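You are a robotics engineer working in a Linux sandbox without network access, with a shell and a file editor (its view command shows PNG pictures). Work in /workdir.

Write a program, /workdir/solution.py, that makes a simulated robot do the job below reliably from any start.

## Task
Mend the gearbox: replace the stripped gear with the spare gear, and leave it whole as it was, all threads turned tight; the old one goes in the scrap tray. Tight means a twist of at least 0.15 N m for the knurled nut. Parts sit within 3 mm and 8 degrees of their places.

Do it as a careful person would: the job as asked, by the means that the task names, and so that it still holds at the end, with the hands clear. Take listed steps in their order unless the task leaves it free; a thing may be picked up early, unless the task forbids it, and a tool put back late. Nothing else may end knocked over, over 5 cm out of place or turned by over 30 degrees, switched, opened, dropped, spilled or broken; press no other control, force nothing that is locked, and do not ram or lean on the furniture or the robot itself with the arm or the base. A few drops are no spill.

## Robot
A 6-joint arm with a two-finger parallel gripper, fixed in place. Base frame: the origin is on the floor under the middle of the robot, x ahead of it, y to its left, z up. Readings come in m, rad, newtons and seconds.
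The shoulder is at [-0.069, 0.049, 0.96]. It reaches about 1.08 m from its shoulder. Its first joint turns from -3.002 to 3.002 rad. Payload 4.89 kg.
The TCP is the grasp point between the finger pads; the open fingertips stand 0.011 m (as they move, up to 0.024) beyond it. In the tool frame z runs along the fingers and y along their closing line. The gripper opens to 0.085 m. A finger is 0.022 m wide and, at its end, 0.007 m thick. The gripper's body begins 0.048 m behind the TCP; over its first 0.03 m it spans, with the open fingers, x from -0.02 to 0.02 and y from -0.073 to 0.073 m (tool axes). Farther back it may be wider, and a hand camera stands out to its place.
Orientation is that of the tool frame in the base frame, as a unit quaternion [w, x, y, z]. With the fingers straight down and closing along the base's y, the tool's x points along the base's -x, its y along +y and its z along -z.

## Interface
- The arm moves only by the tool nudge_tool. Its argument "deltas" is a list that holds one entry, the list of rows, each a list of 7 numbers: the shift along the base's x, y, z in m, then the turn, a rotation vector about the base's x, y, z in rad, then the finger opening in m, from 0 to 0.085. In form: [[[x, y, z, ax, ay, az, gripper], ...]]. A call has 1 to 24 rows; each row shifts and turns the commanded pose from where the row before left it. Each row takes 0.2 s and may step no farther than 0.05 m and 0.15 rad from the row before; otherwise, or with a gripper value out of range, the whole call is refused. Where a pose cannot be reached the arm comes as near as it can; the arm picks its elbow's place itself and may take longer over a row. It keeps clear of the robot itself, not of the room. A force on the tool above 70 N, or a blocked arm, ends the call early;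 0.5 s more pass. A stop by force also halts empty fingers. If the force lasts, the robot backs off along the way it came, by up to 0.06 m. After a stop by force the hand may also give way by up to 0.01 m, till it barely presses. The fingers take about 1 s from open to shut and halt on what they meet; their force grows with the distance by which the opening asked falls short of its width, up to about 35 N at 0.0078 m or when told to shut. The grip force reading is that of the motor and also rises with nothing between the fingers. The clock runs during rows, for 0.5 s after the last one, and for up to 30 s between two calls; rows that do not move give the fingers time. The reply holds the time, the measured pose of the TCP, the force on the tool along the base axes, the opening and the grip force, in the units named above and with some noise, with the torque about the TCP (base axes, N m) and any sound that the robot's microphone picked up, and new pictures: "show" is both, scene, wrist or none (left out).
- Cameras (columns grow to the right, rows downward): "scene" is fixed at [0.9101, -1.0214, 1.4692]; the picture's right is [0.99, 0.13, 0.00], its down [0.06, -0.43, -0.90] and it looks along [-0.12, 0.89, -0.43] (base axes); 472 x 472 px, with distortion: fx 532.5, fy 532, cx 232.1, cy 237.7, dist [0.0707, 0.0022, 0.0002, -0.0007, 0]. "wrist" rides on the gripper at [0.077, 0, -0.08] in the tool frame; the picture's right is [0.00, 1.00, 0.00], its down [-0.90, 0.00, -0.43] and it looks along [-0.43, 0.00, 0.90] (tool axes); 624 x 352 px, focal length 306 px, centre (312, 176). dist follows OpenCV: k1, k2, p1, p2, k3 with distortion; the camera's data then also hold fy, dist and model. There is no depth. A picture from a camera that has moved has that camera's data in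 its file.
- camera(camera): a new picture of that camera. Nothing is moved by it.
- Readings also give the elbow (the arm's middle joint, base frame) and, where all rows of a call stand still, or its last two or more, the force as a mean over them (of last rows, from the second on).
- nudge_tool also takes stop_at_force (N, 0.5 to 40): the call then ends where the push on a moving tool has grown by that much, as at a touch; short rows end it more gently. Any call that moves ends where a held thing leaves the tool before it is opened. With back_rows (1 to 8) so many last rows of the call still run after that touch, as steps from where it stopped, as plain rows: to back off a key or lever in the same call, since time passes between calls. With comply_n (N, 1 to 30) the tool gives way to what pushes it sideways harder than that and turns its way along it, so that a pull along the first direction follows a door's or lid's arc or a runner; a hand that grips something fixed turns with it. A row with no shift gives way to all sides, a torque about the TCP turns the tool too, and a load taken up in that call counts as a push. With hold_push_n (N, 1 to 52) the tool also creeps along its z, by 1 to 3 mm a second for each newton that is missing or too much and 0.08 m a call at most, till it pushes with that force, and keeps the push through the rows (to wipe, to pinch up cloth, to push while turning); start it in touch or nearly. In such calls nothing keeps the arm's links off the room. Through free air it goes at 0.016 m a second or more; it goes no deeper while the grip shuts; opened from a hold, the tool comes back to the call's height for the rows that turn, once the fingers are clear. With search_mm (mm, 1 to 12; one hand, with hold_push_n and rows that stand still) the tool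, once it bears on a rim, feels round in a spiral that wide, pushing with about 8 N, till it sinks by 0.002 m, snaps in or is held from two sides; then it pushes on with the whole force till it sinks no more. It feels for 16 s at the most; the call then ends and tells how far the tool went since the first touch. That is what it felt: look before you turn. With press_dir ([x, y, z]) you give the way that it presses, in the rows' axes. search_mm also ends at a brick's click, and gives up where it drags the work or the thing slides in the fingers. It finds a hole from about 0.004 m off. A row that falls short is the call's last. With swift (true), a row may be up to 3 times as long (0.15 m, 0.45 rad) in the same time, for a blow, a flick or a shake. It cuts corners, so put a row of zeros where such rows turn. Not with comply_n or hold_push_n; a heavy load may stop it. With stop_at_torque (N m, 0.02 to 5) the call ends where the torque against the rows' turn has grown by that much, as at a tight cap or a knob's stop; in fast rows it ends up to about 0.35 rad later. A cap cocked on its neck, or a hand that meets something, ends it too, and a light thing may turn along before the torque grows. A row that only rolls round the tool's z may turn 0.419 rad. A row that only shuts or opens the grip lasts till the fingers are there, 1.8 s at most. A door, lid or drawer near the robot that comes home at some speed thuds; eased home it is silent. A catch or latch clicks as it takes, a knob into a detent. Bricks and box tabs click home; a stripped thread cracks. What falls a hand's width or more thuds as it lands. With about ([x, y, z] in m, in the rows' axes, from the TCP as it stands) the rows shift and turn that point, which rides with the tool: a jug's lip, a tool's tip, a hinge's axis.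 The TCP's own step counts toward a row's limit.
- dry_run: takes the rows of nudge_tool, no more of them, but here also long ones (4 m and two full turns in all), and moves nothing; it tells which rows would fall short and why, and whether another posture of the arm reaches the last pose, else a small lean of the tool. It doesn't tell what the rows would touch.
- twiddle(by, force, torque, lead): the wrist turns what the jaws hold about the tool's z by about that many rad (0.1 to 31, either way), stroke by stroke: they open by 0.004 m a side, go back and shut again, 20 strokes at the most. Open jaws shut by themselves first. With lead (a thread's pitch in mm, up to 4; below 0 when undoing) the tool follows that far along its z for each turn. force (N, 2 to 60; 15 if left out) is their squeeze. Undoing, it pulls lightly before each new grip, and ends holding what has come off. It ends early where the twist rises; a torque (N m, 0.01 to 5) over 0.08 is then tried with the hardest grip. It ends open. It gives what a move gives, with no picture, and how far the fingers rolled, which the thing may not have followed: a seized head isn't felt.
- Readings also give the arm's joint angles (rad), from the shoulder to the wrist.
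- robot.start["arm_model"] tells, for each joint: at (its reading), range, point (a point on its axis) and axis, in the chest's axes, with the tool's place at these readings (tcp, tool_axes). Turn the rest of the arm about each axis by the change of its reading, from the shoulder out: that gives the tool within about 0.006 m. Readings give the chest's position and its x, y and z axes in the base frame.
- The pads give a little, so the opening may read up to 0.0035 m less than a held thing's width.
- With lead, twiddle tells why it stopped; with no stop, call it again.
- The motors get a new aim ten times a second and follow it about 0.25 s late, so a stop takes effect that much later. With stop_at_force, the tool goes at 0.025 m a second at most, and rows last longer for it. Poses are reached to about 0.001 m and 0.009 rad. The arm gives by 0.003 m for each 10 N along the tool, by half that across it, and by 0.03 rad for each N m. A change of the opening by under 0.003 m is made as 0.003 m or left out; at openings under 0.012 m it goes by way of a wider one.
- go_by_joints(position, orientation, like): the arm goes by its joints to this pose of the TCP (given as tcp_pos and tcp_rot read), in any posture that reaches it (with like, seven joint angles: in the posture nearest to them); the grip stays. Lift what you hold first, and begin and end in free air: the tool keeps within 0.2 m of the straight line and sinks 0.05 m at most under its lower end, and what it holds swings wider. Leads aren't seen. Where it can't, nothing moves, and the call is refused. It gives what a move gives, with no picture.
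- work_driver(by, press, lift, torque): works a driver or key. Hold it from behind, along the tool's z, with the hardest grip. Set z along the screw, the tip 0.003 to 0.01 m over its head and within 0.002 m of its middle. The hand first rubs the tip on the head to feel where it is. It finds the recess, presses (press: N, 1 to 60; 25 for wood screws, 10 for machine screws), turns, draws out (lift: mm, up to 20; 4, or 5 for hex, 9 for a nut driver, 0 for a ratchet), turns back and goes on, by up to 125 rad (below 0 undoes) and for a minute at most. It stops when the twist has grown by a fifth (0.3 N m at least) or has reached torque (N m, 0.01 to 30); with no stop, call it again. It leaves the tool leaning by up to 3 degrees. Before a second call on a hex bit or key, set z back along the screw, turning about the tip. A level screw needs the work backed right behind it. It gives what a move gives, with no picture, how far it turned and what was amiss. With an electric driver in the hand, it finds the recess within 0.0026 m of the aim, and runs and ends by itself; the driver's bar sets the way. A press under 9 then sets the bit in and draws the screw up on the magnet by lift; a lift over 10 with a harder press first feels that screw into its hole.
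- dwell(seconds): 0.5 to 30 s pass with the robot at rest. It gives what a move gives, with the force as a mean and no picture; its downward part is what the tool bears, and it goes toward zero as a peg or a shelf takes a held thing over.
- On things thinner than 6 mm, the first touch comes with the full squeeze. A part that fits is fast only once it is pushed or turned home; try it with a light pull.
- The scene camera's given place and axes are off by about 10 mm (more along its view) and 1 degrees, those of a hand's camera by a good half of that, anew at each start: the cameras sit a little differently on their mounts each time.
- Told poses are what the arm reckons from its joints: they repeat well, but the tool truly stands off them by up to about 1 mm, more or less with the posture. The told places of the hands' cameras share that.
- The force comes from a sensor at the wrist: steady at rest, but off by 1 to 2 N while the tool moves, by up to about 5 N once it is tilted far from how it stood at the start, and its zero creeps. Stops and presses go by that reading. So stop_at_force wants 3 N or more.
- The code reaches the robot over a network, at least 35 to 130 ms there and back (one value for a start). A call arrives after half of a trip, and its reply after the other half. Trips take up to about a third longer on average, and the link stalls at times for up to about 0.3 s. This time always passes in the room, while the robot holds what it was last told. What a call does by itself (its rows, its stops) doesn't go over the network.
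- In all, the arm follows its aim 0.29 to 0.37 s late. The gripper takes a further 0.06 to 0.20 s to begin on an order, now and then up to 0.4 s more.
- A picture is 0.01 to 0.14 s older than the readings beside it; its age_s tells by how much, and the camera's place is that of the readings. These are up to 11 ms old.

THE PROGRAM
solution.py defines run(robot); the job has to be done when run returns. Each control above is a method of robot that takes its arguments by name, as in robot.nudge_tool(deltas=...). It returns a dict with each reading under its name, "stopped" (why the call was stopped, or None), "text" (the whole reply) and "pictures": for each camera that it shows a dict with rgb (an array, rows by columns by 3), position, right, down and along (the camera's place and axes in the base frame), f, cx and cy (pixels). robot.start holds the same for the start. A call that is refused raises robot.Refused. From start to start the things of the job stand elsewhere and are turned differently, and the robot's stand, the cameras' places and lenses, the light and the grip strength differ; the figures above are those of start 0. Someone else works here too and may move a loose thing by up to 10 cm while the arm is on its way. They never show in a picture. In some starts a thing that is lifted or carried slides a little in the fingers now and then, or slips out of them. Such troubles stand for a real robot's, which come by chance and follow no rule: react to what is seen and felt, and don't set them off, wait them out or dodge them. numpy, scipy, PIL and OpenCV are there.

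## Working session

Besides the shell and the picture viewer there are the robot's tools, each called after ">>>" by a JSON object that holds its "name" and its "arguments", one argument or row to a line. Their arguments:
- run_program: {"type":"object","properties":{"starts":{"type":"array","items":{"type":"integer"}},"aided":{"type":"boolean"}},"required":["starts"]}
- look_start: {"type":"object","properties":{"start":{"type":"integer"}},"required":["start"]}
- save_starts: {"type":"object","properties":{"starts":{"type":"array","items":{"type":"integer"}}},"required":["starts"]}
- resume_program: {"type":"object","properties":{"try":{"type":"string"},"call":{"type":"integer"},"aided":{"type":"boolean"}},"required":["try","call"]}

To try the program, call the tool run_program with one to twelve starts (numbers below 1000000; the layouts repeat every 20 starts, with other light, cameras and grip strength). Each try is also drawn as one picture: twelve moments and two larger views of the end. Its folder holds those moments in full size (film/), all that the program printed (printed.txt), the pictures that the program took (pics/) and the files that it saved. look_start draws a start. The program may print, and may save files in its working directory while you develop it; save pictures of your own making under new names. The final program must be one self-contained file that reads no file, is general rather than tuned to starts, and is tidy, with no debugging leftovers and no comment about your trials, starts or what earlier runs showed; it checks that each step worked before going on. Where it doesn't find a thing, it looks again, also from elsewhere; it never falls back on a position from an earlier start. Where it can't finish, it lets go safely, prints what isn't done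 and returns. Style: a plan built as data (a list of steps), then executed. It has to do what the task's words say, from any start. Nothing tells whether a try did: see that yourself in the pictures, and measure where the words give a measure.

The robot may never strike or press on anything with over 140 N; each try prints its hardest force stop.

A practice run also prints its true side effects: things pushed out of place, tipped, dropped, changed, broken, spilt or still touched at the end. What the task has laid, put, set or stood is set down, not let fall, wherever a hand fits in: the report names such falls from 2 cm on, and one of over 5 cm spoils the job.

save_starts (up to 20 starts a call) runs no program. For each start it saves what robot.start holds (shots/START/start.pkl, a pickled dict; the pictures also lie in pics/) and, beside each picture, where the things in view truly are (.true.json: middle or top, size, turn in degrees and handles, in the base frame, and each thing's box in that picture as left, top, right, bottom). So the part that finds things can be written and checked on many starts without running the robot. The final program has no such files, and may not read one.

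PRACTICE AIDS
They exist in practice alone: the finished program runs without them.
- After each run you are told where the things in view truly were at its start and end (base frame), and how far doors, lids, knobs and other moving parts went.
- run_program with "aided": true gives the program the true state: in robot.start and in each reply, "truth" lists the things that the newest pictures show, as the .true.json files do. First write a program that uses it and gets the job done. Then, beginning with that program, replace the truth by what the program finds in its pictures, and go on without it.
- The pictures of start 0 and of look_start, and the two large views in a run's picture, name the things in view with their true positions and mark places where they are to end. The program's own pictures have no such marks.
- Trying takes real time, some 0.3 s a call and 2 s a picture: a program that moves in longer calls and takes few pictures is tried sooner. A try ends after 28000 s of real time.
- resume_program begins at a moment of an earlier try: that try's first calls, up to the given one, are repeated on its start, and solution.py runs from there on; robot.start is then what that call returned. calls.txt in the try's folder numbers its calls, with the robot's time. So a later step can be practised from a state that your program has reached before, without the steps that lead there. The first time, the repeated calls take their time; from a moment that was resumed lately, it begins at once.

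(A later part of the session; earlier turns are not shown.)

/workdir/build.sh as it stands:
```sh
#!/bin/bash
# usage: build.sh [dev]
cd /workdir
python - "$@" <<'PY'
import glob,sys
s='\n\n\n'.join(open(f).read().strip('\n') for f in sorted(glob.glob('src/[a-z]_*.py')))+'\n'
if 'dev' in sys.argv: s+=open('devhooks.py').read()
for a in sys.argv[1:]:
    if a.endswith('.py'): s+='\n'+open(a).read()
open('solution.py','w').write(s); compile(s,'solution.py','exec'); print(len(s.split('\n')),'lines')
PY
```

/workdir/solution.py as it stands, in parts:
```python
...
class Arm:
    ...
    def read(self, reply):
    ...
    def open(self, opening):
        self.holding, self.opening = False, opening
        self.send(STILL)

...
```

```bash
cd /workdir; for s in 119 123; do echo == $s; awk '/TILT/{f=1} /STEP put the bridge back/{f=0} f' runs/036_start$s/dev.txt | cut -c1-170 | head -120; done
```

```text
== 119
[437.0] TILT
[440.9]     travel<travel<look_from<sight_gearbox [645.9, 560.3, 887.5] q7 0.559 w 0.0158 gf 33.1 F [1.3, 0.6, 0.4] Tz -0.03 
[441.8]     picture<look<look_from<sight_gearbox [645.9, 560.3, 887.6] q7 0.559 w 0.0158 gf 34.0 F [1.1, 0.4, 0.4] Tz -0.02 
[441.8]   locate whatever 3 reach 0.006 0.19(0.65) -> ([648.6, 561.4, 849.9], 21.65, 'off', [-0.4, 0.5, 0.0], 'tilt', 0.0) 0.0s
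[441.8] LOOK 35 look_from<sight_gearbox<slide_on<fit_part grip [-4.3, 0.4, -37.6] -> [-4.7, 1.0, -37.6] yaw 0.310 tilt 0.194
[441.8]       TRUE spare gear (0.65, 0.56, 0.861) -35.0 4 in hand [-1.2, -0.5, -26.9]
[441.8]   locate grey 11 reach 0.012 0.30(0.59) -> ([651.8, 521.5, 748.7], 4.03, 'off', [0.3, 0.2, 0.0], 'tilt', 0.0) 0.1s
[443.3]     travel<travel<look_from<slide_on [649.4, 520.9, 886.0] q7 0.513 w 0.0151 gf 33.9 F [0.4, 0.6, -1.0] Tz -0.02 
[444.2]     picture<look<look_from<slide_on [649.2, 521.1, 885.8] q7 0.513 w 0.0151 gf 33.4 F [0.4, 1.1, -1.0] Tz -0.03 
[444.2]   locate whatever 3 reach 0.006 0.23(0.68) -> ([651.4, 521.5, 848.0], 21.65, 'off', [-0.4, -0.7, -0.0], 'tilt', 0.0) 0.0s
[444.2] LOOK 36 look_from<slide_on<fit_part grip [-4.7, 1.0, -37.6] -> [-5.1, 0.4, -37.5] yaw 0.310 tilt 0.194
[444.2]       TRUE spare gear (0.653, 0.521, 0.859) -26.0 5 in hand [-1.5, -0.3, -27.0]
[444.2]   locate grey 11 reach 0.003 0.31(0.62) -> ([651.8, 521.2, 748.7], 3.84, 'off', [-0.0, -0.3, 0.0], 'tilt', 0.0) 0.0s
[444.2]   jointfit [651.8, 521.3, 748.7] 0.61
[446.4]     feel<slide_on<fit_part [649.5, 520.2, 860.0] q7 0.503 w 0.0151 gf 33.4 F [0.9, 0.9, 0.5] Tz -0.01 
[447.5]     settle<slide_on<fit_part [649.6, 520.4, 854.0] q7 0.51 w 0.0151 gf 33.7 F [1.3, 1.6, 0.1] Tz -0.02 
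[448.5]     settle<slide_on<fit_part [649.9, 521.3, 854.1] q7 0.511 w 0.0151 gf 33.7 F [1.5, 1.4, 0.0] Tz -0.04 
[449.4]     settle<slide_on<fit_part [649.5, 520.2, 853.9] q7 0.511 w 0.0151 gf 34.0 F [1.0, 1.7, -0.3] Tz -0.05 
[450.4]     settle<slide_on<fit_part [649.7, 521.5, 853.9] q7 0.503 w 0.0151 gf 33.7 F [1.0, 1.7, 0.2] Tz -0.05 
[451.3]     settle<slide_on<fit_part [649.5, 520.5, 854.1] q7 0.51 w 0.0151 gf 33.4 F [0.9, 1.4, -0.5] Tz -0.04 
[452.9]     feel<work_down<slide_on<fit_part [649.4, 520.3, 852.9] q7 0.51 w 0.0151 gf 33.8 F [0.9, 1.4, 0.3] Tz -0.04 stopped in row 5: the force on the tool changed by 
[453.8]     feel<slide_on<fit_part [649.5, 520.3, 853.6] q7 0.51 w 0.0151 gf 33.3 F [0.7, 1.6, -0.4] Tz -0.04 
[454.8]     settle<slide_on<fit_part [650.9, 521.0, 853.8] q7 0.51 w 0.0151 gf 34.3 F [0.6, 1.6, 0.2] Tz -0.05 
[456.4]     feel<work_down<slide_on<fit_part [650.7, 520.9, 852.8] q7 0.51 w 0.0151 gf 34.0 F [0.9, 1.7, 0.4] Tz -0.04 stopped in row 5: the force on the tool changed by 
[457.3]     feel<slide_on<fit_part [650.8, 521.1, 853.8] q7 0.51 w 0.0151 gf 33.9 F [1.1, 1.0, 0.2] Tz -0.03 
[458.3]     settle<slide_on<fit_part [650.1, 522.4, 853.9] q7 0.503 w 0.0151 gf 33.7 F [0.5, 1.1, -0.2] Tz -0.05 
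[459.2]     settle<slide_on<fit_part [649.7, 521.3, 854.0] q7 0.511 w 0.0151 gf 33.7 F [-0.1, 1.5, -0.5] Tz -0.04 
[460.1]     settle<slide_on<fit_part [651.0, 522.2, 853.9] q7 0.511 w 0.0151 gf 33.9 F [-0.2, 0.7, 0.1] Tz -0.03 
[461.1]     settle<slide_on<fit_part [650.1, 522.3, 853.9] q7 0.503 w 0.0151 gf 34.4 F [0.4, 0.5, -0.3] Tz -0.02 
[462.0]     settle<slide_on<fit_part [650.1, 522.2, 855.0] q7 0.511 w 0.0151 gf 33.9 F [0.2, 0.8, -0.4] Tz -0.04 
[463.7]     feel<work_down<slide_on<fit_part [650.2, 522.3, 852.8] q7 0.511 w 0.0151 gf 32.9 F [0.5, 0.8, 0.3] Tz -0.02 stopped in row 5: the force on the tool changed by
[464.6]     feel<slide_on<fit_part [650.2, 522.2, 853.8] q7 0.511 w 0.0151 gf 33.4 F [0.2, 1.3, -0.5] Tz -0.05 
[465.6]     settle<slide_on<fit_part [648.6, 521.2, 853.8] q7 0.511 w 0.0151 gf 33.7 F [0.3, 0.8, -0.2] Tz -0.03 
[466.5]     settle<slide_on<fit_part [649.1, 522.5, 853.7] q7 0.504 w 0.0151 gf 33.6 F [-0.1, 1.4, -0.7] Tz -0.05 
[467.4]     settle<slide_on<fit_part [649.1, 522.1, 854.9] q7 0.513 w 0.0151 gf 34.1 F [0.0, 1.0, -0.3] Tz -0.05 
[468.4]     settle<slide_on<fit_part [648.7, 521.3, 853.8] q7 0.513 w 0.0151 gf 33.9 F [0.9, 1.1, -0.5] Tz -0.04 
[469.3]     settle<slide_on<fit_part [649.1, 522.4, 854.0] q7 0.503 w 0.0151 gf 34.0 F [0.8, 1.2, -0.5] Tz -0.04 
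[470.8]     feel<work_down<slide_on<fit_part [649.3, 522.3, 852.7] q7 0.503 w 0.0151 gf 34.0 F [1.0, 1.3, 0.2] Tz -0.04 stopped in row 5: the force on the tool changed by
[471.8]     feel<slide_on<fit_part [649.4, 522.3, 853.9] q7 0.503 w 0.0151 gf 34.0 F [0.8, 1.4, -0.9] Tz -0.05 
[472.7]     settle<slide_on<fit_part [647.5, 520.7, 853.9] q7 0.513 w 0.0151 gf 33.6 F [0.7, 1.5, -1.2] Tz -0.06 
[473.6]     settle<slide_on<fit_part [648.9, 521.7, 853.7] q7 0.511 w 0.0151 gf 33.7 F [1.0, 1.5, -0.9] Tz -0.06 
[474.6]     settle<slide_on<fit_part [648.5, 520.3, 854.6] q7 0.504 w 0.0151 gf 33.9 F [0.7, 1.9, -0.5] Tz -0.06 
[475.5]     settle<slide_on<fit_part [647.6, 520.7, 853.9] q7 0.515 w 0.0151 gf 33.7 F [0.6, 1.7, 0.2] Tz -0.06 
[476.5]     settle<slide_on<fit_part [648.5, 520.6, 853.5] q7 0.504 w 0.0151 gf 33.8 F [0.0, 1.8, -0.3] Tz -0.06 
[478.2]     feel<work_down<slide_on<fit_part [648.5, 520.3, 852.8] q7 0.504 w 0.0151 gf 33.8 F [0.3, 1.8, 0.1] Tz -0.05 stopped in row 5: the force on the tool changed by
[479.1]     feel<slide_on<fit_part [648.4, 520.2, 853.5] q7 0.504 w 0.0151 gf 34.4 F [0.2, 1.6, -0.2] Tz -0.06 
[480.1]     settle<slide_on<fit_part [648.6, 520.2, 853.5] q7 0.511 w 0.0151 gf 34.1 F [0.5, 1.2, -0.3] Tz -0.05 
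[481.0]     settle<slide_on<fit_part [649.4, 519.4, 854.6] q7 0.51 w 0.0151 gf 34.1 F [0.3, 1.0, -0.2] Tz -0.05 
[481.9]     settle<slide_on<fit_part [648.4, 519.1, 854.4] q7 0.503 w 0.0151 gf 33.6 F [1.1, 0.9, -0.2] Tz -0.04 
[482.9]     settle<slide_on<fit_part [648.8, 520.5, 853.7] q7 0.511 w 0.0151 gf 34.2 F [0.1, 0.4, 0.1] Tz -0.02 
[483.8]     settle<slide_on<fit_part [649.5, 518.9, 853.6] q7 0.51 w 0.0151 gf 33.5 F [-0.1, 0.3, 0.5] Tz -0.02 
[485.5]     feel<work_down<slide_on<fit_part [649.5, 519.3, 852.6] q7 0.51 w 0.0151 gf 33.7 F [0.7, 0.4, 0.7] Tz -0.01 stopped in row 5: the force on the tool changed by 
[486.4]     feel<slide_on<fit_part [649.4, 518.9, 853.6] q7 0.51 w 0.0151 gf 33.7 F [-0.3, 0.5, -0.1] Tz -0.03 
[487.4]     settle<slide_on<fit_part [649.5, 520.0, 854.5] q7 0.503 w 0.0151 gf 33.8 F [0.4, 1.0, -0.2] Tz -0.04 
[488.3]     settle<slide_on<fit_part [650.6, 519.8, 853.5] q7 0.51 w 0.0151 gf 33.7 F [0.5, 1.4, -0.2] Tz -0.04 
[489.2]     settle<slide_on<fit_part [650.4, 519.8, 854.4] q7 0.499 w 0.0151 gf 33.8 F [0.3, 1.4, -0.3] Tz -0.05 
[490.6]     feel<work_down<slide_on<fit_part [650.7, 519.7, 853.1] q7 0.499 w 0.0151 gf 33.9 F [0.9, 1.2, 0.3] Tz -0.04 stopped in row 4: the force on the tool changed by
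[491.5]     feel<slide_on<fit_part [650.4, 519.4, 853.8] q7 0.499 w 0.0151 gf 34.0 F [0.6, 1.2, -0.4] Tz -0.04 
[491.5] SETBACK the spare gear does not go on
[494.7]     travel<travel<set_down<put_aside [718.0, 433.8, 886.6] q7 0.632 w 0.0151 gf 33.8 F [0.8, 2.3, -0.2] Tz -0.08 
[499.0]     feel<set_down<put_aside<recover [717.9, 433.4, 798.5] q7 0.634 w 0.0151 gf 33.4 F [0.4, 1.0, 0.5] Tz -0.04 
[502.2]     feel<set_down<put_aside<recover [718.0, 433.7, 787.8] q7 0.634 w 0.0151 gf 33.7 F [0.5, 1.2, 0.0] Tz -0.03 stopped in row 13: the force on the tool changed by
[503.4]     open<let_go<set_down<put_aside [717.9, 433.7, 787.7] q7 0.634 w 0.0292 gf 0.0 F [0.8, 1.3, -0.3] Tz -0.03 
[505.3]     travel<travel<let_go<set_down [717.7, 433.7, 874.3] q7 0.634 w 0.0292 gf 0.2 F [0.7, 1.7, -0.5] Tz -0.07 
[506.6]     travel<travel<look_from<sight_thing [731.1, 482.3, 873.3] q7 0.703 w 0.0601 gf 0.0 F [0.7, 0.7, -0.4] Tz 0.0 
[507.6]     picture<look<look_from<sight_thing [731.1, 482.1, 873.2] q7 0.702 w 0.0601 gf 0.0 F [0.7, 0.6, -0.8] Tz 0.0 
[507.6] LOOK 37 look_from<sight_thing<pick_up<take 
[507.6]       TRUE spare gear (0.722, 0.432, 0.761) -39.0 0 
[507.6]   locate white 3 reach 0.020 0.32(0.78) -0.00(0.19) -0.01(0.30) -> ([722.5, 433.4, 748.6], 7.04, 'off', [2.6, -0.3, -0.1], 'tilt', 0.0) 0.1s
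[509.9]     travel<travel<pick_up<take [722.9, 433.7, 872.1] q7 -0.133 w 0.0601 gf 0.1 F [0.3, 0.8, -0.8] Tz 0.0 
[512.9]     feel<pick_up<take<fit_part [723.1, 433.5, 821.4] q7 -0.131 w 0.0601 gf 0.2 F [0.7, 1.4, -0.3] Tz 0.0 
[513.9]     picture<look<pick_up<take [723.1, 433.5, 821.5] q7 -0.131 w 0.0601 gf 0.1 F [1.0, 1.4, -0.2] Tz 0.01 
[513.9] LOOK 38 pick_up<take<fit_part 
[513.9]   locate white 3 reach 0.012 0.35(0.86) -> ([722.2, 433.2, 749.1], 7.04, 'off', [-0.2, -0.2, 0.5], 'tilt', 0.0) 0.0s
[513.9]   triangulate [722.5, 433.3, 748.5] 0.82
[515.1]     feel<reach_round<pick_up<take [722.5, 433.8, 816.4] q7 -0.127 w 0.0299 gf 0.1 F [0.8, 1.1, -0.4] Tz 0.01 
[517.3]     feel<reach_round<pick_up<take [722.5, 433.3, 785.8] q7 -0.138 w 0.0299 gf 0.0 F [-0.7, 0.9, 0.0] Tz 0.01 
[518.8]     open<shut<lift<pick_up [722.6, 433.4, 786.6] q7 -0.14 w 0.0148 gf 33.5 F [-0.7, 0.5, 2.2] Tz 0.0 
[519.8]     picture<look<lift<pick_up [722.6, 433.4, 786.6] q7 -0.14 w 0.0148 gf 33.6 F [-0.6, 0.5, 2.3] Tz 0.0 
[519.8]   locate whatever 3 reach 0.006 0.22(0.77) -> ([722.1, 433.8, 748.7], 7.04, 'off', [-0.4, 0.4, 0.0], 'tilt', 0.0) 0.0s
[519.8] LOOK 39 lift<pick_up<take<fit_part grip [-0.1, -0.0, -37.9] -> [-0.1, 0.5, -37.9] yaw -0.426 tilt 0.003
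[519.8]       TRUE spare gear (0.722, 0.433, 0.761) -38.0 0 in hand [-0.7, -0.1, -25.6]
[521.1]     feel<lift<pick_up<take [722.9, 432.8, 790.5] q7 -0.14 w 0.0148 gf 34.1 F [-0.2, 1.1, 0.1] Tz -0.01 
[524.6]     travel<travel<look_from<sight_gearbox [648.5, 561.2, 887.2] q7 0.531 w 0.0148 gf 33.6 F [0.5, 0.2, -1.4] Tz 0.0 
[525.6]     picture<look<look_from<sight_gearbox [648.7, 561.0, 887.2] q7 0.529 w 0.0148 gf 33.4 F [0.4, 0.2, -1.1] Tz 0.0 
[525.6]   locate whatever 3 reach 0.006 0.21(0.76) -> ([648.6, 561.6, 849.3], -20.61, 'off', [0.1, 0.1, -0.0], 'tilt', 0.0) 0.0s
[525.6] LOOK 40 look_from<sight_gearbox<slide_on<fit_part grip [-0.1, 0.5, -37.9] -> [-0.1, 0.6, -37.9] yaw -0.426 tilt 0.003
[525.6]       TRUE spare gear (0.649, 0.561, 0.862) -65.0 0 in hand [0.2, -0.0, -25.2]
[525.6]   locate grey 11 reach 0.012 0.35(0.61) -> ([651.5, 521.3, 748.7], 4.03, 'off', [-0.3, -0.1, 0.0], 'tilt', 0.0) 0.1s
[527.0]     travel<travel<look_from<slide_on [651.4, 520.6, 887.0] q7 0.483 w 0.0148 gf 34.1 F [0.1, 1.5, -0.5] Tz -0.01 
[528.0]     picture<look<look_from<slide_on [651.4, 520.7, 886.8] q7 0.483 w 0.0148 gf 33.9 F [0.3, 1.5, -0.5] Tz -0.01 
[528.0]   locate whatever 3 reach 0.006 0.21(0.73) -> ([651.1, 521.7, 848.9], -20.61, 'off', [0.0, 0.2, 0.0], 'tilt', 0.0) 0.0s
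[528.0] LOOK 41 look_from<slide_on<fit_part grip [-0.1, 0.6, -37.9] -> [-0.0, 0.9, -37.9] yaw -0.426 tilt 0.003
[528.0]       TRUE spare gear (0.651, 0.521, 0.861) -65.0 0 in hand [-0.2, 0.2, -25.8]
[528.0]   locate grey 11 reach 0.003 0.45(0.70) -> ([651.6, 521.3, 748.7], 4.02, 'off', [0.0, 0.1, 0.0], 'tilt', 0.0) 0.0s
[528.0]   jointfit [651.6, 521.3, 748.7] 0.65
[530.2]     feel<slide_on<fit_part [652.2, 520.0, 859.0] q7 0.483 w 0.0148 gf 34.3 F [0.3, 0.8, -0.8] Tz 0.01 
[531.1]     settle<slide_on<fit_part [651.2, 520.1, 854.7] q7 0.476 w 0.0148 gf 33.6 F [0.6, 0.2, -0.1] Tz 0.0 
[532.0]     settle<slide_on<fit_part [652.4, 520.6, 853.6] q7 0.482 w 0.0148 gf 33.4 F [0.4, 1.0, -0.5] Tz 0.0 
[533.0]     settle<slide_on<fit_part [651.2, 520.2, 854.1] q7 0.482 w 0.0148 gf 33.9 F [0.0, 0.8, -0.7] Tz 0.0 
[533.9]     settle<slide_on<fit_part [651.2, 520.2, 853.9] q7 0.476 w 0.0148 gf 33.1 F [0.1, 0.4, -0.5] Tz 0.0 
[534.9]     settle<slide_on<fit_part [652.4, 520.5, 854.0] q7 0.485 w 0.0148 gf 33.7 F [0.3, 1.0, -0.5] Tz -0.01 
[540.4]     feel<work_down<slide_on<fit_part [652.2, 520.8, 825.7] q7 0.487 w 0.0148 gf 33.8 F [-0.9, 0.8, -0.1] Tz 0.02 
[541.9]     feel<work_down<slide_on<fit_part [652.1, 520.6, 824.5] q7 0.487 w 0.0148 gf 33.6 F [0.0, 1.0, 0.3] Tz 0.0 stopped in row 3: the force on the tool changed by a
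[543.2]     open<let_go<fit_part [652.1, 520.5, 824.5] q7 0.487 w 0.0288 gf 0.1 F [-0.5, 0.6, 0.2] Tz 0.0 
[544.9]     travel<travel<let_go<fit_part [652.3, 520.5, 872.4] q7 0.487 w 0.0288 gf 0.0 F [0.9, 0.6, -0.5] Tz -0.02 
[546.0]     travel<travel<look_from<sight_gearbox [651.6, 521.6, 872.1] q7 0.483 w 0.0288 gf 0.0 F [0.7, 0.0, -0.5] Tz -0.01 
[546.9]     picture<look<look_from<sight_gearbox [651.6, 521.6, 872.1] q7 0.483 w 0.0288 gf 0.0 F [0.6, 0.3, -0.6] Tz -0.01 
[546.9] LOOK 42 look_from<sight_gearbox<seated<fit_part 
[546.9]       TRUE spare gear (0.652, 0.52, 0.799) -65.0 0 
[546.9]   locate grey 14 reach 0.012 0.42(0.73) -> ([651.5, 520.9, 748.7], 3.99, 'off', [-0.0, -0.4, 0.0], 'tilt', 0.0) 0.1s
[546.9]   locate white 3 reach 0.005 0.29(0.78) -> ([651.7, 520.7, 786.7], 3.99, 'off', [0.2, -0.2, 0.0], 'tilt', 0.0) 0.0s
== 123
[341.3] TILT
[346.9]     travel<travel<look_from<sight_gearbox [602.8, 527.2, 888.0] q7 -1.566 w 0.0148 gf 32.5 F [0.1, -0.5, 0.3] Tz 0.01 
[347.9]     picture<look<look_from<sight_gearbox [602.8, 527.0, 887.9] q7 -1.566 w 0.0148 gf 31.6 F [0.0, -0.3, 0.4] Tz 0.01 
[347.9]   locate whatever 3 reach 0.006 0.18(0.67) -> ([603.0, 528.1, 849.2], 155.22, 'off', [2.2, -1.8, -0.0], 'tilt', 0.01) 0.0s
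[347.9] LOOK 26 look_from<sight_gearbox<slide_on<fit_part grip [-5.5, 0.5, -38.4] -> [-8.1, -0.6, -37.8] yaw 0.613 tilt 0.229
[347.9]       TRUE spare gear (0.602, 0.53, 0.862) 98.0 6 in hand [-3.1, -0.7, -25.9]
[347.9]   locate grey 11 reach 0.012 0.29(0.59) -> ([635.1, 548.9, 748.9], -60.18, 'off', [0.2, -0.1, 0.0], 'tilt', 0.0) 0.1s
[349.5]     travel<travel<look_from<slide_on [634.0, 548.3, 888.2] q7 -1.55 w 0.0148 gf 31.8 F [0.0, -0.4, -0.3] Tz -0.01 
[350.4]     picture<look<look_from<slide_on [633.8, 548.2, 888.2] q7 -1.55 w 0.0148 gf 31.4 F [-0.3, -0.4, 0.1] Tz -0.01 
[350.4]   locate whatever 3 reach 0.006 0.19(0.69) -> ([634.1, 549.1, 849.5], 154.77, 'off', [-0.1, 0.2, -0.0], 'tilt', 0.01) 0.0s
[350.4] LOOK 27 look_from<slide_on<fit_part grip [-8.1, -0.6, -37.8] -> [-7.9, -0.6, -37.9] yaw 0.613 tilt 0.229
[350.4]       TRUE spare gear (0.633, 0.551, 0.862) 97.0 5 in hand [-3.0, -0.6, -26.2]
[350.4]   locate grey 11 reach 0.003 0.34(0.64) -> ([635.3, 548.4, 748.9], -60.15, 'off', [0.2, -0.5, 0.0], 'tilt', 0.0) 0.0s
[350.4]   jointfit [635.0, 548.8, 748.9] 0.61
[352.6]     feel<slide_on<fit_part [635.1, 547.4, 860.5] q7 -1.56 w 0.0148 gf 31.6 F [0.4, -0.2, 0.2] Tz 0.03 
[353.8]     settle<slide_on<fit_part [635.4, 547.8, 855.0] q7 -1.56 w 0.0148 gf 31.5 F [-0.1, -0.3, 0.0] Tz 0.02 
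[354.7]     settle<slide_on<fit_part [634.3, 548.0, 854.9] q7 -1.559 w 0.0148 gf 31.9 F [0.3, -0.5, 0.1] Tz 0.02 
[355.7]     settle<slide_on<fit_part [635.2, 547.8, 855.0] q7 -1.56 w 0.0148 gf 31.6 F [0.2, 0.0, 0.2] Tz 0.02 
[356.6]     settle<slide_on<fit_part [635.3, 548.0, 856.1] q7 -1.552 w 0.0148 gf 31.9 F [0.4, 0.0, -0.4] Tz 0.03 
[357.5]     settle<slide_on<fit_part [634.3, 548.2, 855.2] q7 -1.557 w 0.0148 gf 31.4 F [0.2, -0.3, -0.3] Tz 0.01 
[359.0]     feel<work_down<slide_on<fit_part [634.4, 548.2, 852.5] q7 -1.557 w 0.0148 gf 31.7 F [-0.1, -0.2, 0.7] Tz 0.01 stopped in row 4: the force on the tool changed 
[359.9]     feel<slide_on<fit_part [634.4, 548.1, 854.8] q7 -1.557 w 0.0148 gf 31.9 F [-0.5, 0.0, 0.0] Tz -0.01 
[360.9]     settle<slide_on<fit_part [636.4, 547.2, 854.9] q7 -1.56 w 0.0148 gf 31.3 F [0.0, -0.4, -0.1] Tz 0.01 
[361.8]     settle<slide_on<fit_part [636.3, 547.2, 854.9] q7 -1.56 w 0.0148 gf 31.7 F [-0.2, -0.3, 0.0] Tz 0.0 
[362.8]     settle<slide_on<fit_part [636.5, 548.5, 855.8] q7 -1.552 w 0.0148 gf 31.6 F [-0.1, -0.4, 0.2] Tz -0.01 
[363.7]     settle<slide_on<fit_part [636.2, 547.6, 855.1] q7 -1.553 w 0.0148 gf 31.8 F [-0.1, -0.2, 0.1] Tz 0.0 
[365.6]     feel<work_down<slide_on<fit_part [636.2, 547.9, 852.2] q7 -1.553 w 0.0148 gf 31.9 F [0.2, 0.2, 0.7] Tz 0.01 stopped in row 6: the force on the tool changed by
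[366.5]     feel<slide_on<fit_part [636.3, 547.8, 855.4] q7 -1.553 w 0.0148 gf 31.5 F [0.1, -0.4, 0.0] Tz 0.0 
[367.4]     settle<slide_on<fit_part [635.5, 549.1, 854.5] q7 -1.56 w 0.0148 gf 31.9 F [0.0, 0.0, -0.2] Tz 0.01 
[369.1]     feel<work_down<slide_on<fit_part [635.6, 549.1, 852.3] q7 -1.56 w 0.0148 gf 32.0 F [-0.2, 0.5, 0.8] Tz 0.0 stopped in row 6: the force on the tool changed by 
[370.1]     feel<slide_on<fit_part [635.6, 548.9, 855.4] q7 -1.56 w 0.0148 gf 31.6 F [-0.1, -0.3, -0.2] Tz -0.01 
[371.0]     settle<slide_on<fit_part [634.4, 549.2, 855.0] q7 -1.56 w 0.0148 gf 31.6 F [0.0, -0.3, -0.3] Tz 0.0 
[371.9]     settle<slide_on<fit_part [634.3, 549.3, 854.9] q7 -1.548 w 0.0148 gf 31.8 F [0.1, -0.2, -0.2] Tz 0.0 
[372.9]     settle<slide_on<fit_part [634.0, 548.3, 854.9] q7 -1.56 w 0.0148 gf 31.7 F [0.2, -0.1, -0.3] Tz 0.01 
[373.8]     settle<slide_on<fit_part [634.4, 549.4, 855.1] q7 -1.557 w 0.0148 gf 32.1 F [0.5, -0.7, 0.1] Tz 0.01 
[374.8]     settle<slide_on<fit_part [634.3, 549.2, 855.7] q7 -1.55 w 0.0148 gf 31.9 F [0.0, -0.6, 0.1] Tz -0.01 
[376.4]     feel<work_down<slide_on<fit_part [634.2, 548.9, 852.5] q7 -1.55 w 0.0148 gf 32.1 F [0.0, -0.1, 0.4] Tz 0.02 stopped in row 5: the force on the tool changed by
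[377.3]     feel<slide_on<fit_part [634.0, 548.9, 855.1] q7 -1.55 w 0.0148 gf 31.7 F [0.1, -0.4, 0.0] Tz 0.0 
[378.2]     settle<slide_on<fit_part [633.6, 547.8, 854.9] q7 -1.557 w 0.0148 gf 31.6 F [0.4, -0.2, -0.1] Tz 0.0 
[379.9]     feel<work_down<slide_on<fit_part [633.8, 548.0, 852.5] q7 -1.557 w 0.0148 gf 31.7 F [-0.1, 0.2, 0.8] Tz 0.0 stopped in row 6: the force on the tool changed by
[380.9]     feel<slide_on<fit_part [633.7, 548.1, 854.4] q7 -1.557 w 0.0148 gf 32.0 F [-0.4, -0.2, -0.3] Tz -0.01 
[381.8]     settle<slide_on<fit_part [634.4, 546.6, 856.0] q7 -1.562 w 0.0148 gf 32.0 F [-0.4, 0.1, -0.2] Tz -0.01 
[382.7]     settle<slide_on<fit_part [633.1, 547.1, 854.6] q7 -1.559 w 0.0148 gf 32.1 F [0.0, -0.1, -0.2] Tz 0.02 
[383.7]     settle<slide_on<fit_part [634.6, 545.3, 855.0] q7 -1.552 w 0.0148 gf 31.8 F [-0.1, -0.2, -0.1] Tz 0.0 
[384.6]     settle<slide_on<fit_part [634.6, 546.9, 855.3] q7 -1.562 w 0.0148 gf 31.7 F [0.0, -0.1, -0.4] Tz 0.01 
[385.6]     settle<slide_on<fit_part [634.6, 547.1, 855.3] q7 -1.562 w 0.0148 gf 32.0 F [0.2, -0.2, -0.1] Tz 0.01 
[387.1]     feel<work_down<slide_on<fit_part [634.0, 546.8, 852.4] q7 -1.562 w 0.0148 gf 31.5 F [0.0, -0.2, 0.4] Tz 0.0 stopped in row 5: the force on the tool changed by
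[388.1]     feel<slide_on<fit_part [634.0, 547.0, 855.0] q7 -1.562 w 0.0148 gf 31.7 F [-0.4, -0.3, -0.8] Tz -0.01 
[389.0]     settle<slide_on<fit_part [635.5, 546.3, 854.9] q7 -1.548 w 0.0148 gf 31.7 F [-0.3, 0.2, -0.3] Tz -0.01 
[392.6]     feel<work_down<slide_on<fit_part [635.5, 547.1, 840.6] q7 -1.546 w 0.0148 gf 32.0 F [0.1, 0.4, -0.3] Tz 0.01 stopped in row 15: the force on the tool changed 
[393.6]     feel<work_down<slide_on<fit_part [635.4, 547.1, 840.7] q7 -1.546 w 0.0148 gf 31.7 F [0.3, -0.1, -1.9] Tz 0.02 
[394.5]     roll_by<work_down<slide_on<fit_part [635.6, 547.2, 841.5] q7 -1.482 w 0.0148 gf 31.8 F [-0.1, 0.9, -1.4] Tz 0.0 
[396.1]     feel<work_down<slide_on<fit_part [635.6, 547.0, 839.9] q7 -1.482 w 0.0148 gf 32.1 F [-0.3, 0.7, 0.1] Tz -0.01 stopped in row 5: the force on the tool changed 
[397.1]     feel<work_down<slide_on<fit_part [635.5, 546.9, 840.0] q7 -1.482 w 0.0148 gf 32.0 F [1.3, 3.0, -1.7] Tz -0.01 
[398.0]     roll_by<work_down<slide_on<fit_part [635.3, 546.7, 840.2] q7 -1.618 w 0.0148 gf 31.9 F [-0.3, -0.6, -0.9] Tz 0.0 
[399.6]     feel<work_down<slide_on<fit_part [635.3, 546.7, 840.1] q7 -1.618 w 0.0148 gf 32.2 F [0.1, -0.3, 0.6] Tz 0.0 stopped in row 5: the force on the tool changed by
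[400.5]     feel<work_down<slide_on<fit_part [635.3, 546.7, 840.2] q7 -1.618 w 0.0148 gf 31.8 F [0.2, -0.2, -1.9] Tz -0.01 
[401.6]     open<grip_anew<work_down<slide_on [635.4, 546.9, 841.3] q7 -1.618 w 0.0241 gf 0.1 F [0.0, -0.8, -0.2] Tz 0.0 
[402.8]     settle<grip_anew<work_down<slide_on [635.0, 548.9, 844.0] q7 -1.548 w 0.0241 gf 0.1 F [-0.1, -0.6, 0.5] Tz 0.0 
[406.9]     feel<grip_anew<work_down<slide_on [635.8, 548.3, 823.6] q7 -1.55 w 0.0241 gf 0.1 F [0.1, -0.2, 1.3] Tz 0.01 
[408.2]     open<shut<grip_anew<work_down [635.5, 548.3, 824.1] q7 -1.55 w 0.0148 gf 32.1 F [-0.6, 0.0, 1.4] Tz 0.01 
[409.2]     roll_by<work_down<slide_on<fit_part [635.3, 548.1, 824.1] q7 -1.337 w 0.0148 gf 31.8 F [-1.1, -1.0, 3.2] Tz 0.02 
[410.7]     feel<work_down<slide_on<fit_part [635.3, 548.1, 824.1] q7 -1.333 w 0.0148 gf 31.4 F [-0.2, -0.3, 0.9] Tz 0.01 stopped in row 3: the force on the tool changed 
[412.1]     open<let_go<fit_part [635.3, 548.1, 824.1] q7 -1.333 w 0.0289 gf 0.0 F [-0.7, -0.6, 0.2] Tz 0.01 
[413.7]     travel<travel<let_go<fit_part [635.0, 548.2, 872.8] q7 -1.333 w 0.0289 gf 0.1 F [-0.2, -0.4, 0.1] Tz 0.0 
[414.9]     travel<travel<look_from<sight_gearbox [635.5, 549.3, 871.7] q7 -1.499 w 0.0289 gf 0.1 F [0.1, -0.4, -0.1] Tz -0.01 
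[415.9]     picture<look<look_from<sight_gearbox [635.6, 549.2, 871.8] q7 -1.499 w 0.0289 gf 0.1 F [0.0, -0.3, 0.2] Tz -0.01 
[415.9] LOOK 28 look_from<sight_gearbox<seated<fit_part 
[415.9]       TRUE spare gear (0.634, 0.55, 0.799) 87.0 0 
[415.9]   locate grey 14 reach 0.012 0.48(0.84) -> ([635.0, 548.9, 748.9], -60.22, 'off', [-0.1, 0.1, 0.0], 'tilt', 0.0) 0.1s
[415.9]   locate white 3 reach 0.005 0.31(0.84) -> ([635.4, 548.9, 786.9], -60.22, 'off', [0.4, -0.0, 0.0], 'tilt', 0.0) 0.0s
```

```bash
cd /workdir; ./build.sh; python - <<'E'
import ast,re,collections
s=open('solution.py').read(); t=ast.parse(s)
words=collections.Counter(re.findall(r'[A-Za-z_]\w*',re.sub(r'""".*?"""|#.*','',s)))
defs=set()
for n in ast.walk(t):
    if isinstance(n,(ast.FunctionDef,ast.ClassDef)): defs.add(n.name)
    if isinstance(n,ast.Name) and isinstance(n.ctx,ast.Store): defs.add(n.id)
    if isinstance(n,ast.Attribute) and isinstance(n.ctx,ast.Store): defs.add(n.attr)
    if isinstance(n,ast.alias): defs.add(n.asname or n.name)
print('once:',[d for d in defs if words[d]<2])
for f in ast.walk(t):
    if isinstance(f,ast.FunctionDef):
        st={n.id for n in ast.walk(f) if isinstance(n,ast.Name) and isinstance(n.ctx,ast.Store)}|{a.arg for a in f.args.args}
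        ld={n.id for n in ast.walk(f) if isinstance(n,ast.Name) and isinstance(n.ctx,ast.Load)}
        u=st-ld-{'_','self'}
        if u: print(f.name,u)
print('long',[i for i,l in enumerate(s.split('\n')) if len(l)>120])
print(re.findall(r'.*(?:open\(|truth|pickle|trial|earlier).*',s))
E
rm -rf old/src_037; cp -r src old/src_037; cp solution.py old/solution_037.py; md5sum solution.py
```

```text
1488 lines
once: ['__matmul__', '__call__']
white {'g'}
whatever {'g', 'b'}
grey {'g'}
long []
['    def open(self, opening):', '        self.open(0.0)', '        self.arm.open(self.arm.width + SLACK)', '        arm.open(part.kind.width + 0.008)', '        arm.open(NUT.width + 0.01)', '            arm.open(NUT.width + 0.01)', '        self.arm.open(NUT.width + 0.01)']
365b19092920560337aa9be2cda34143  solution.py
```

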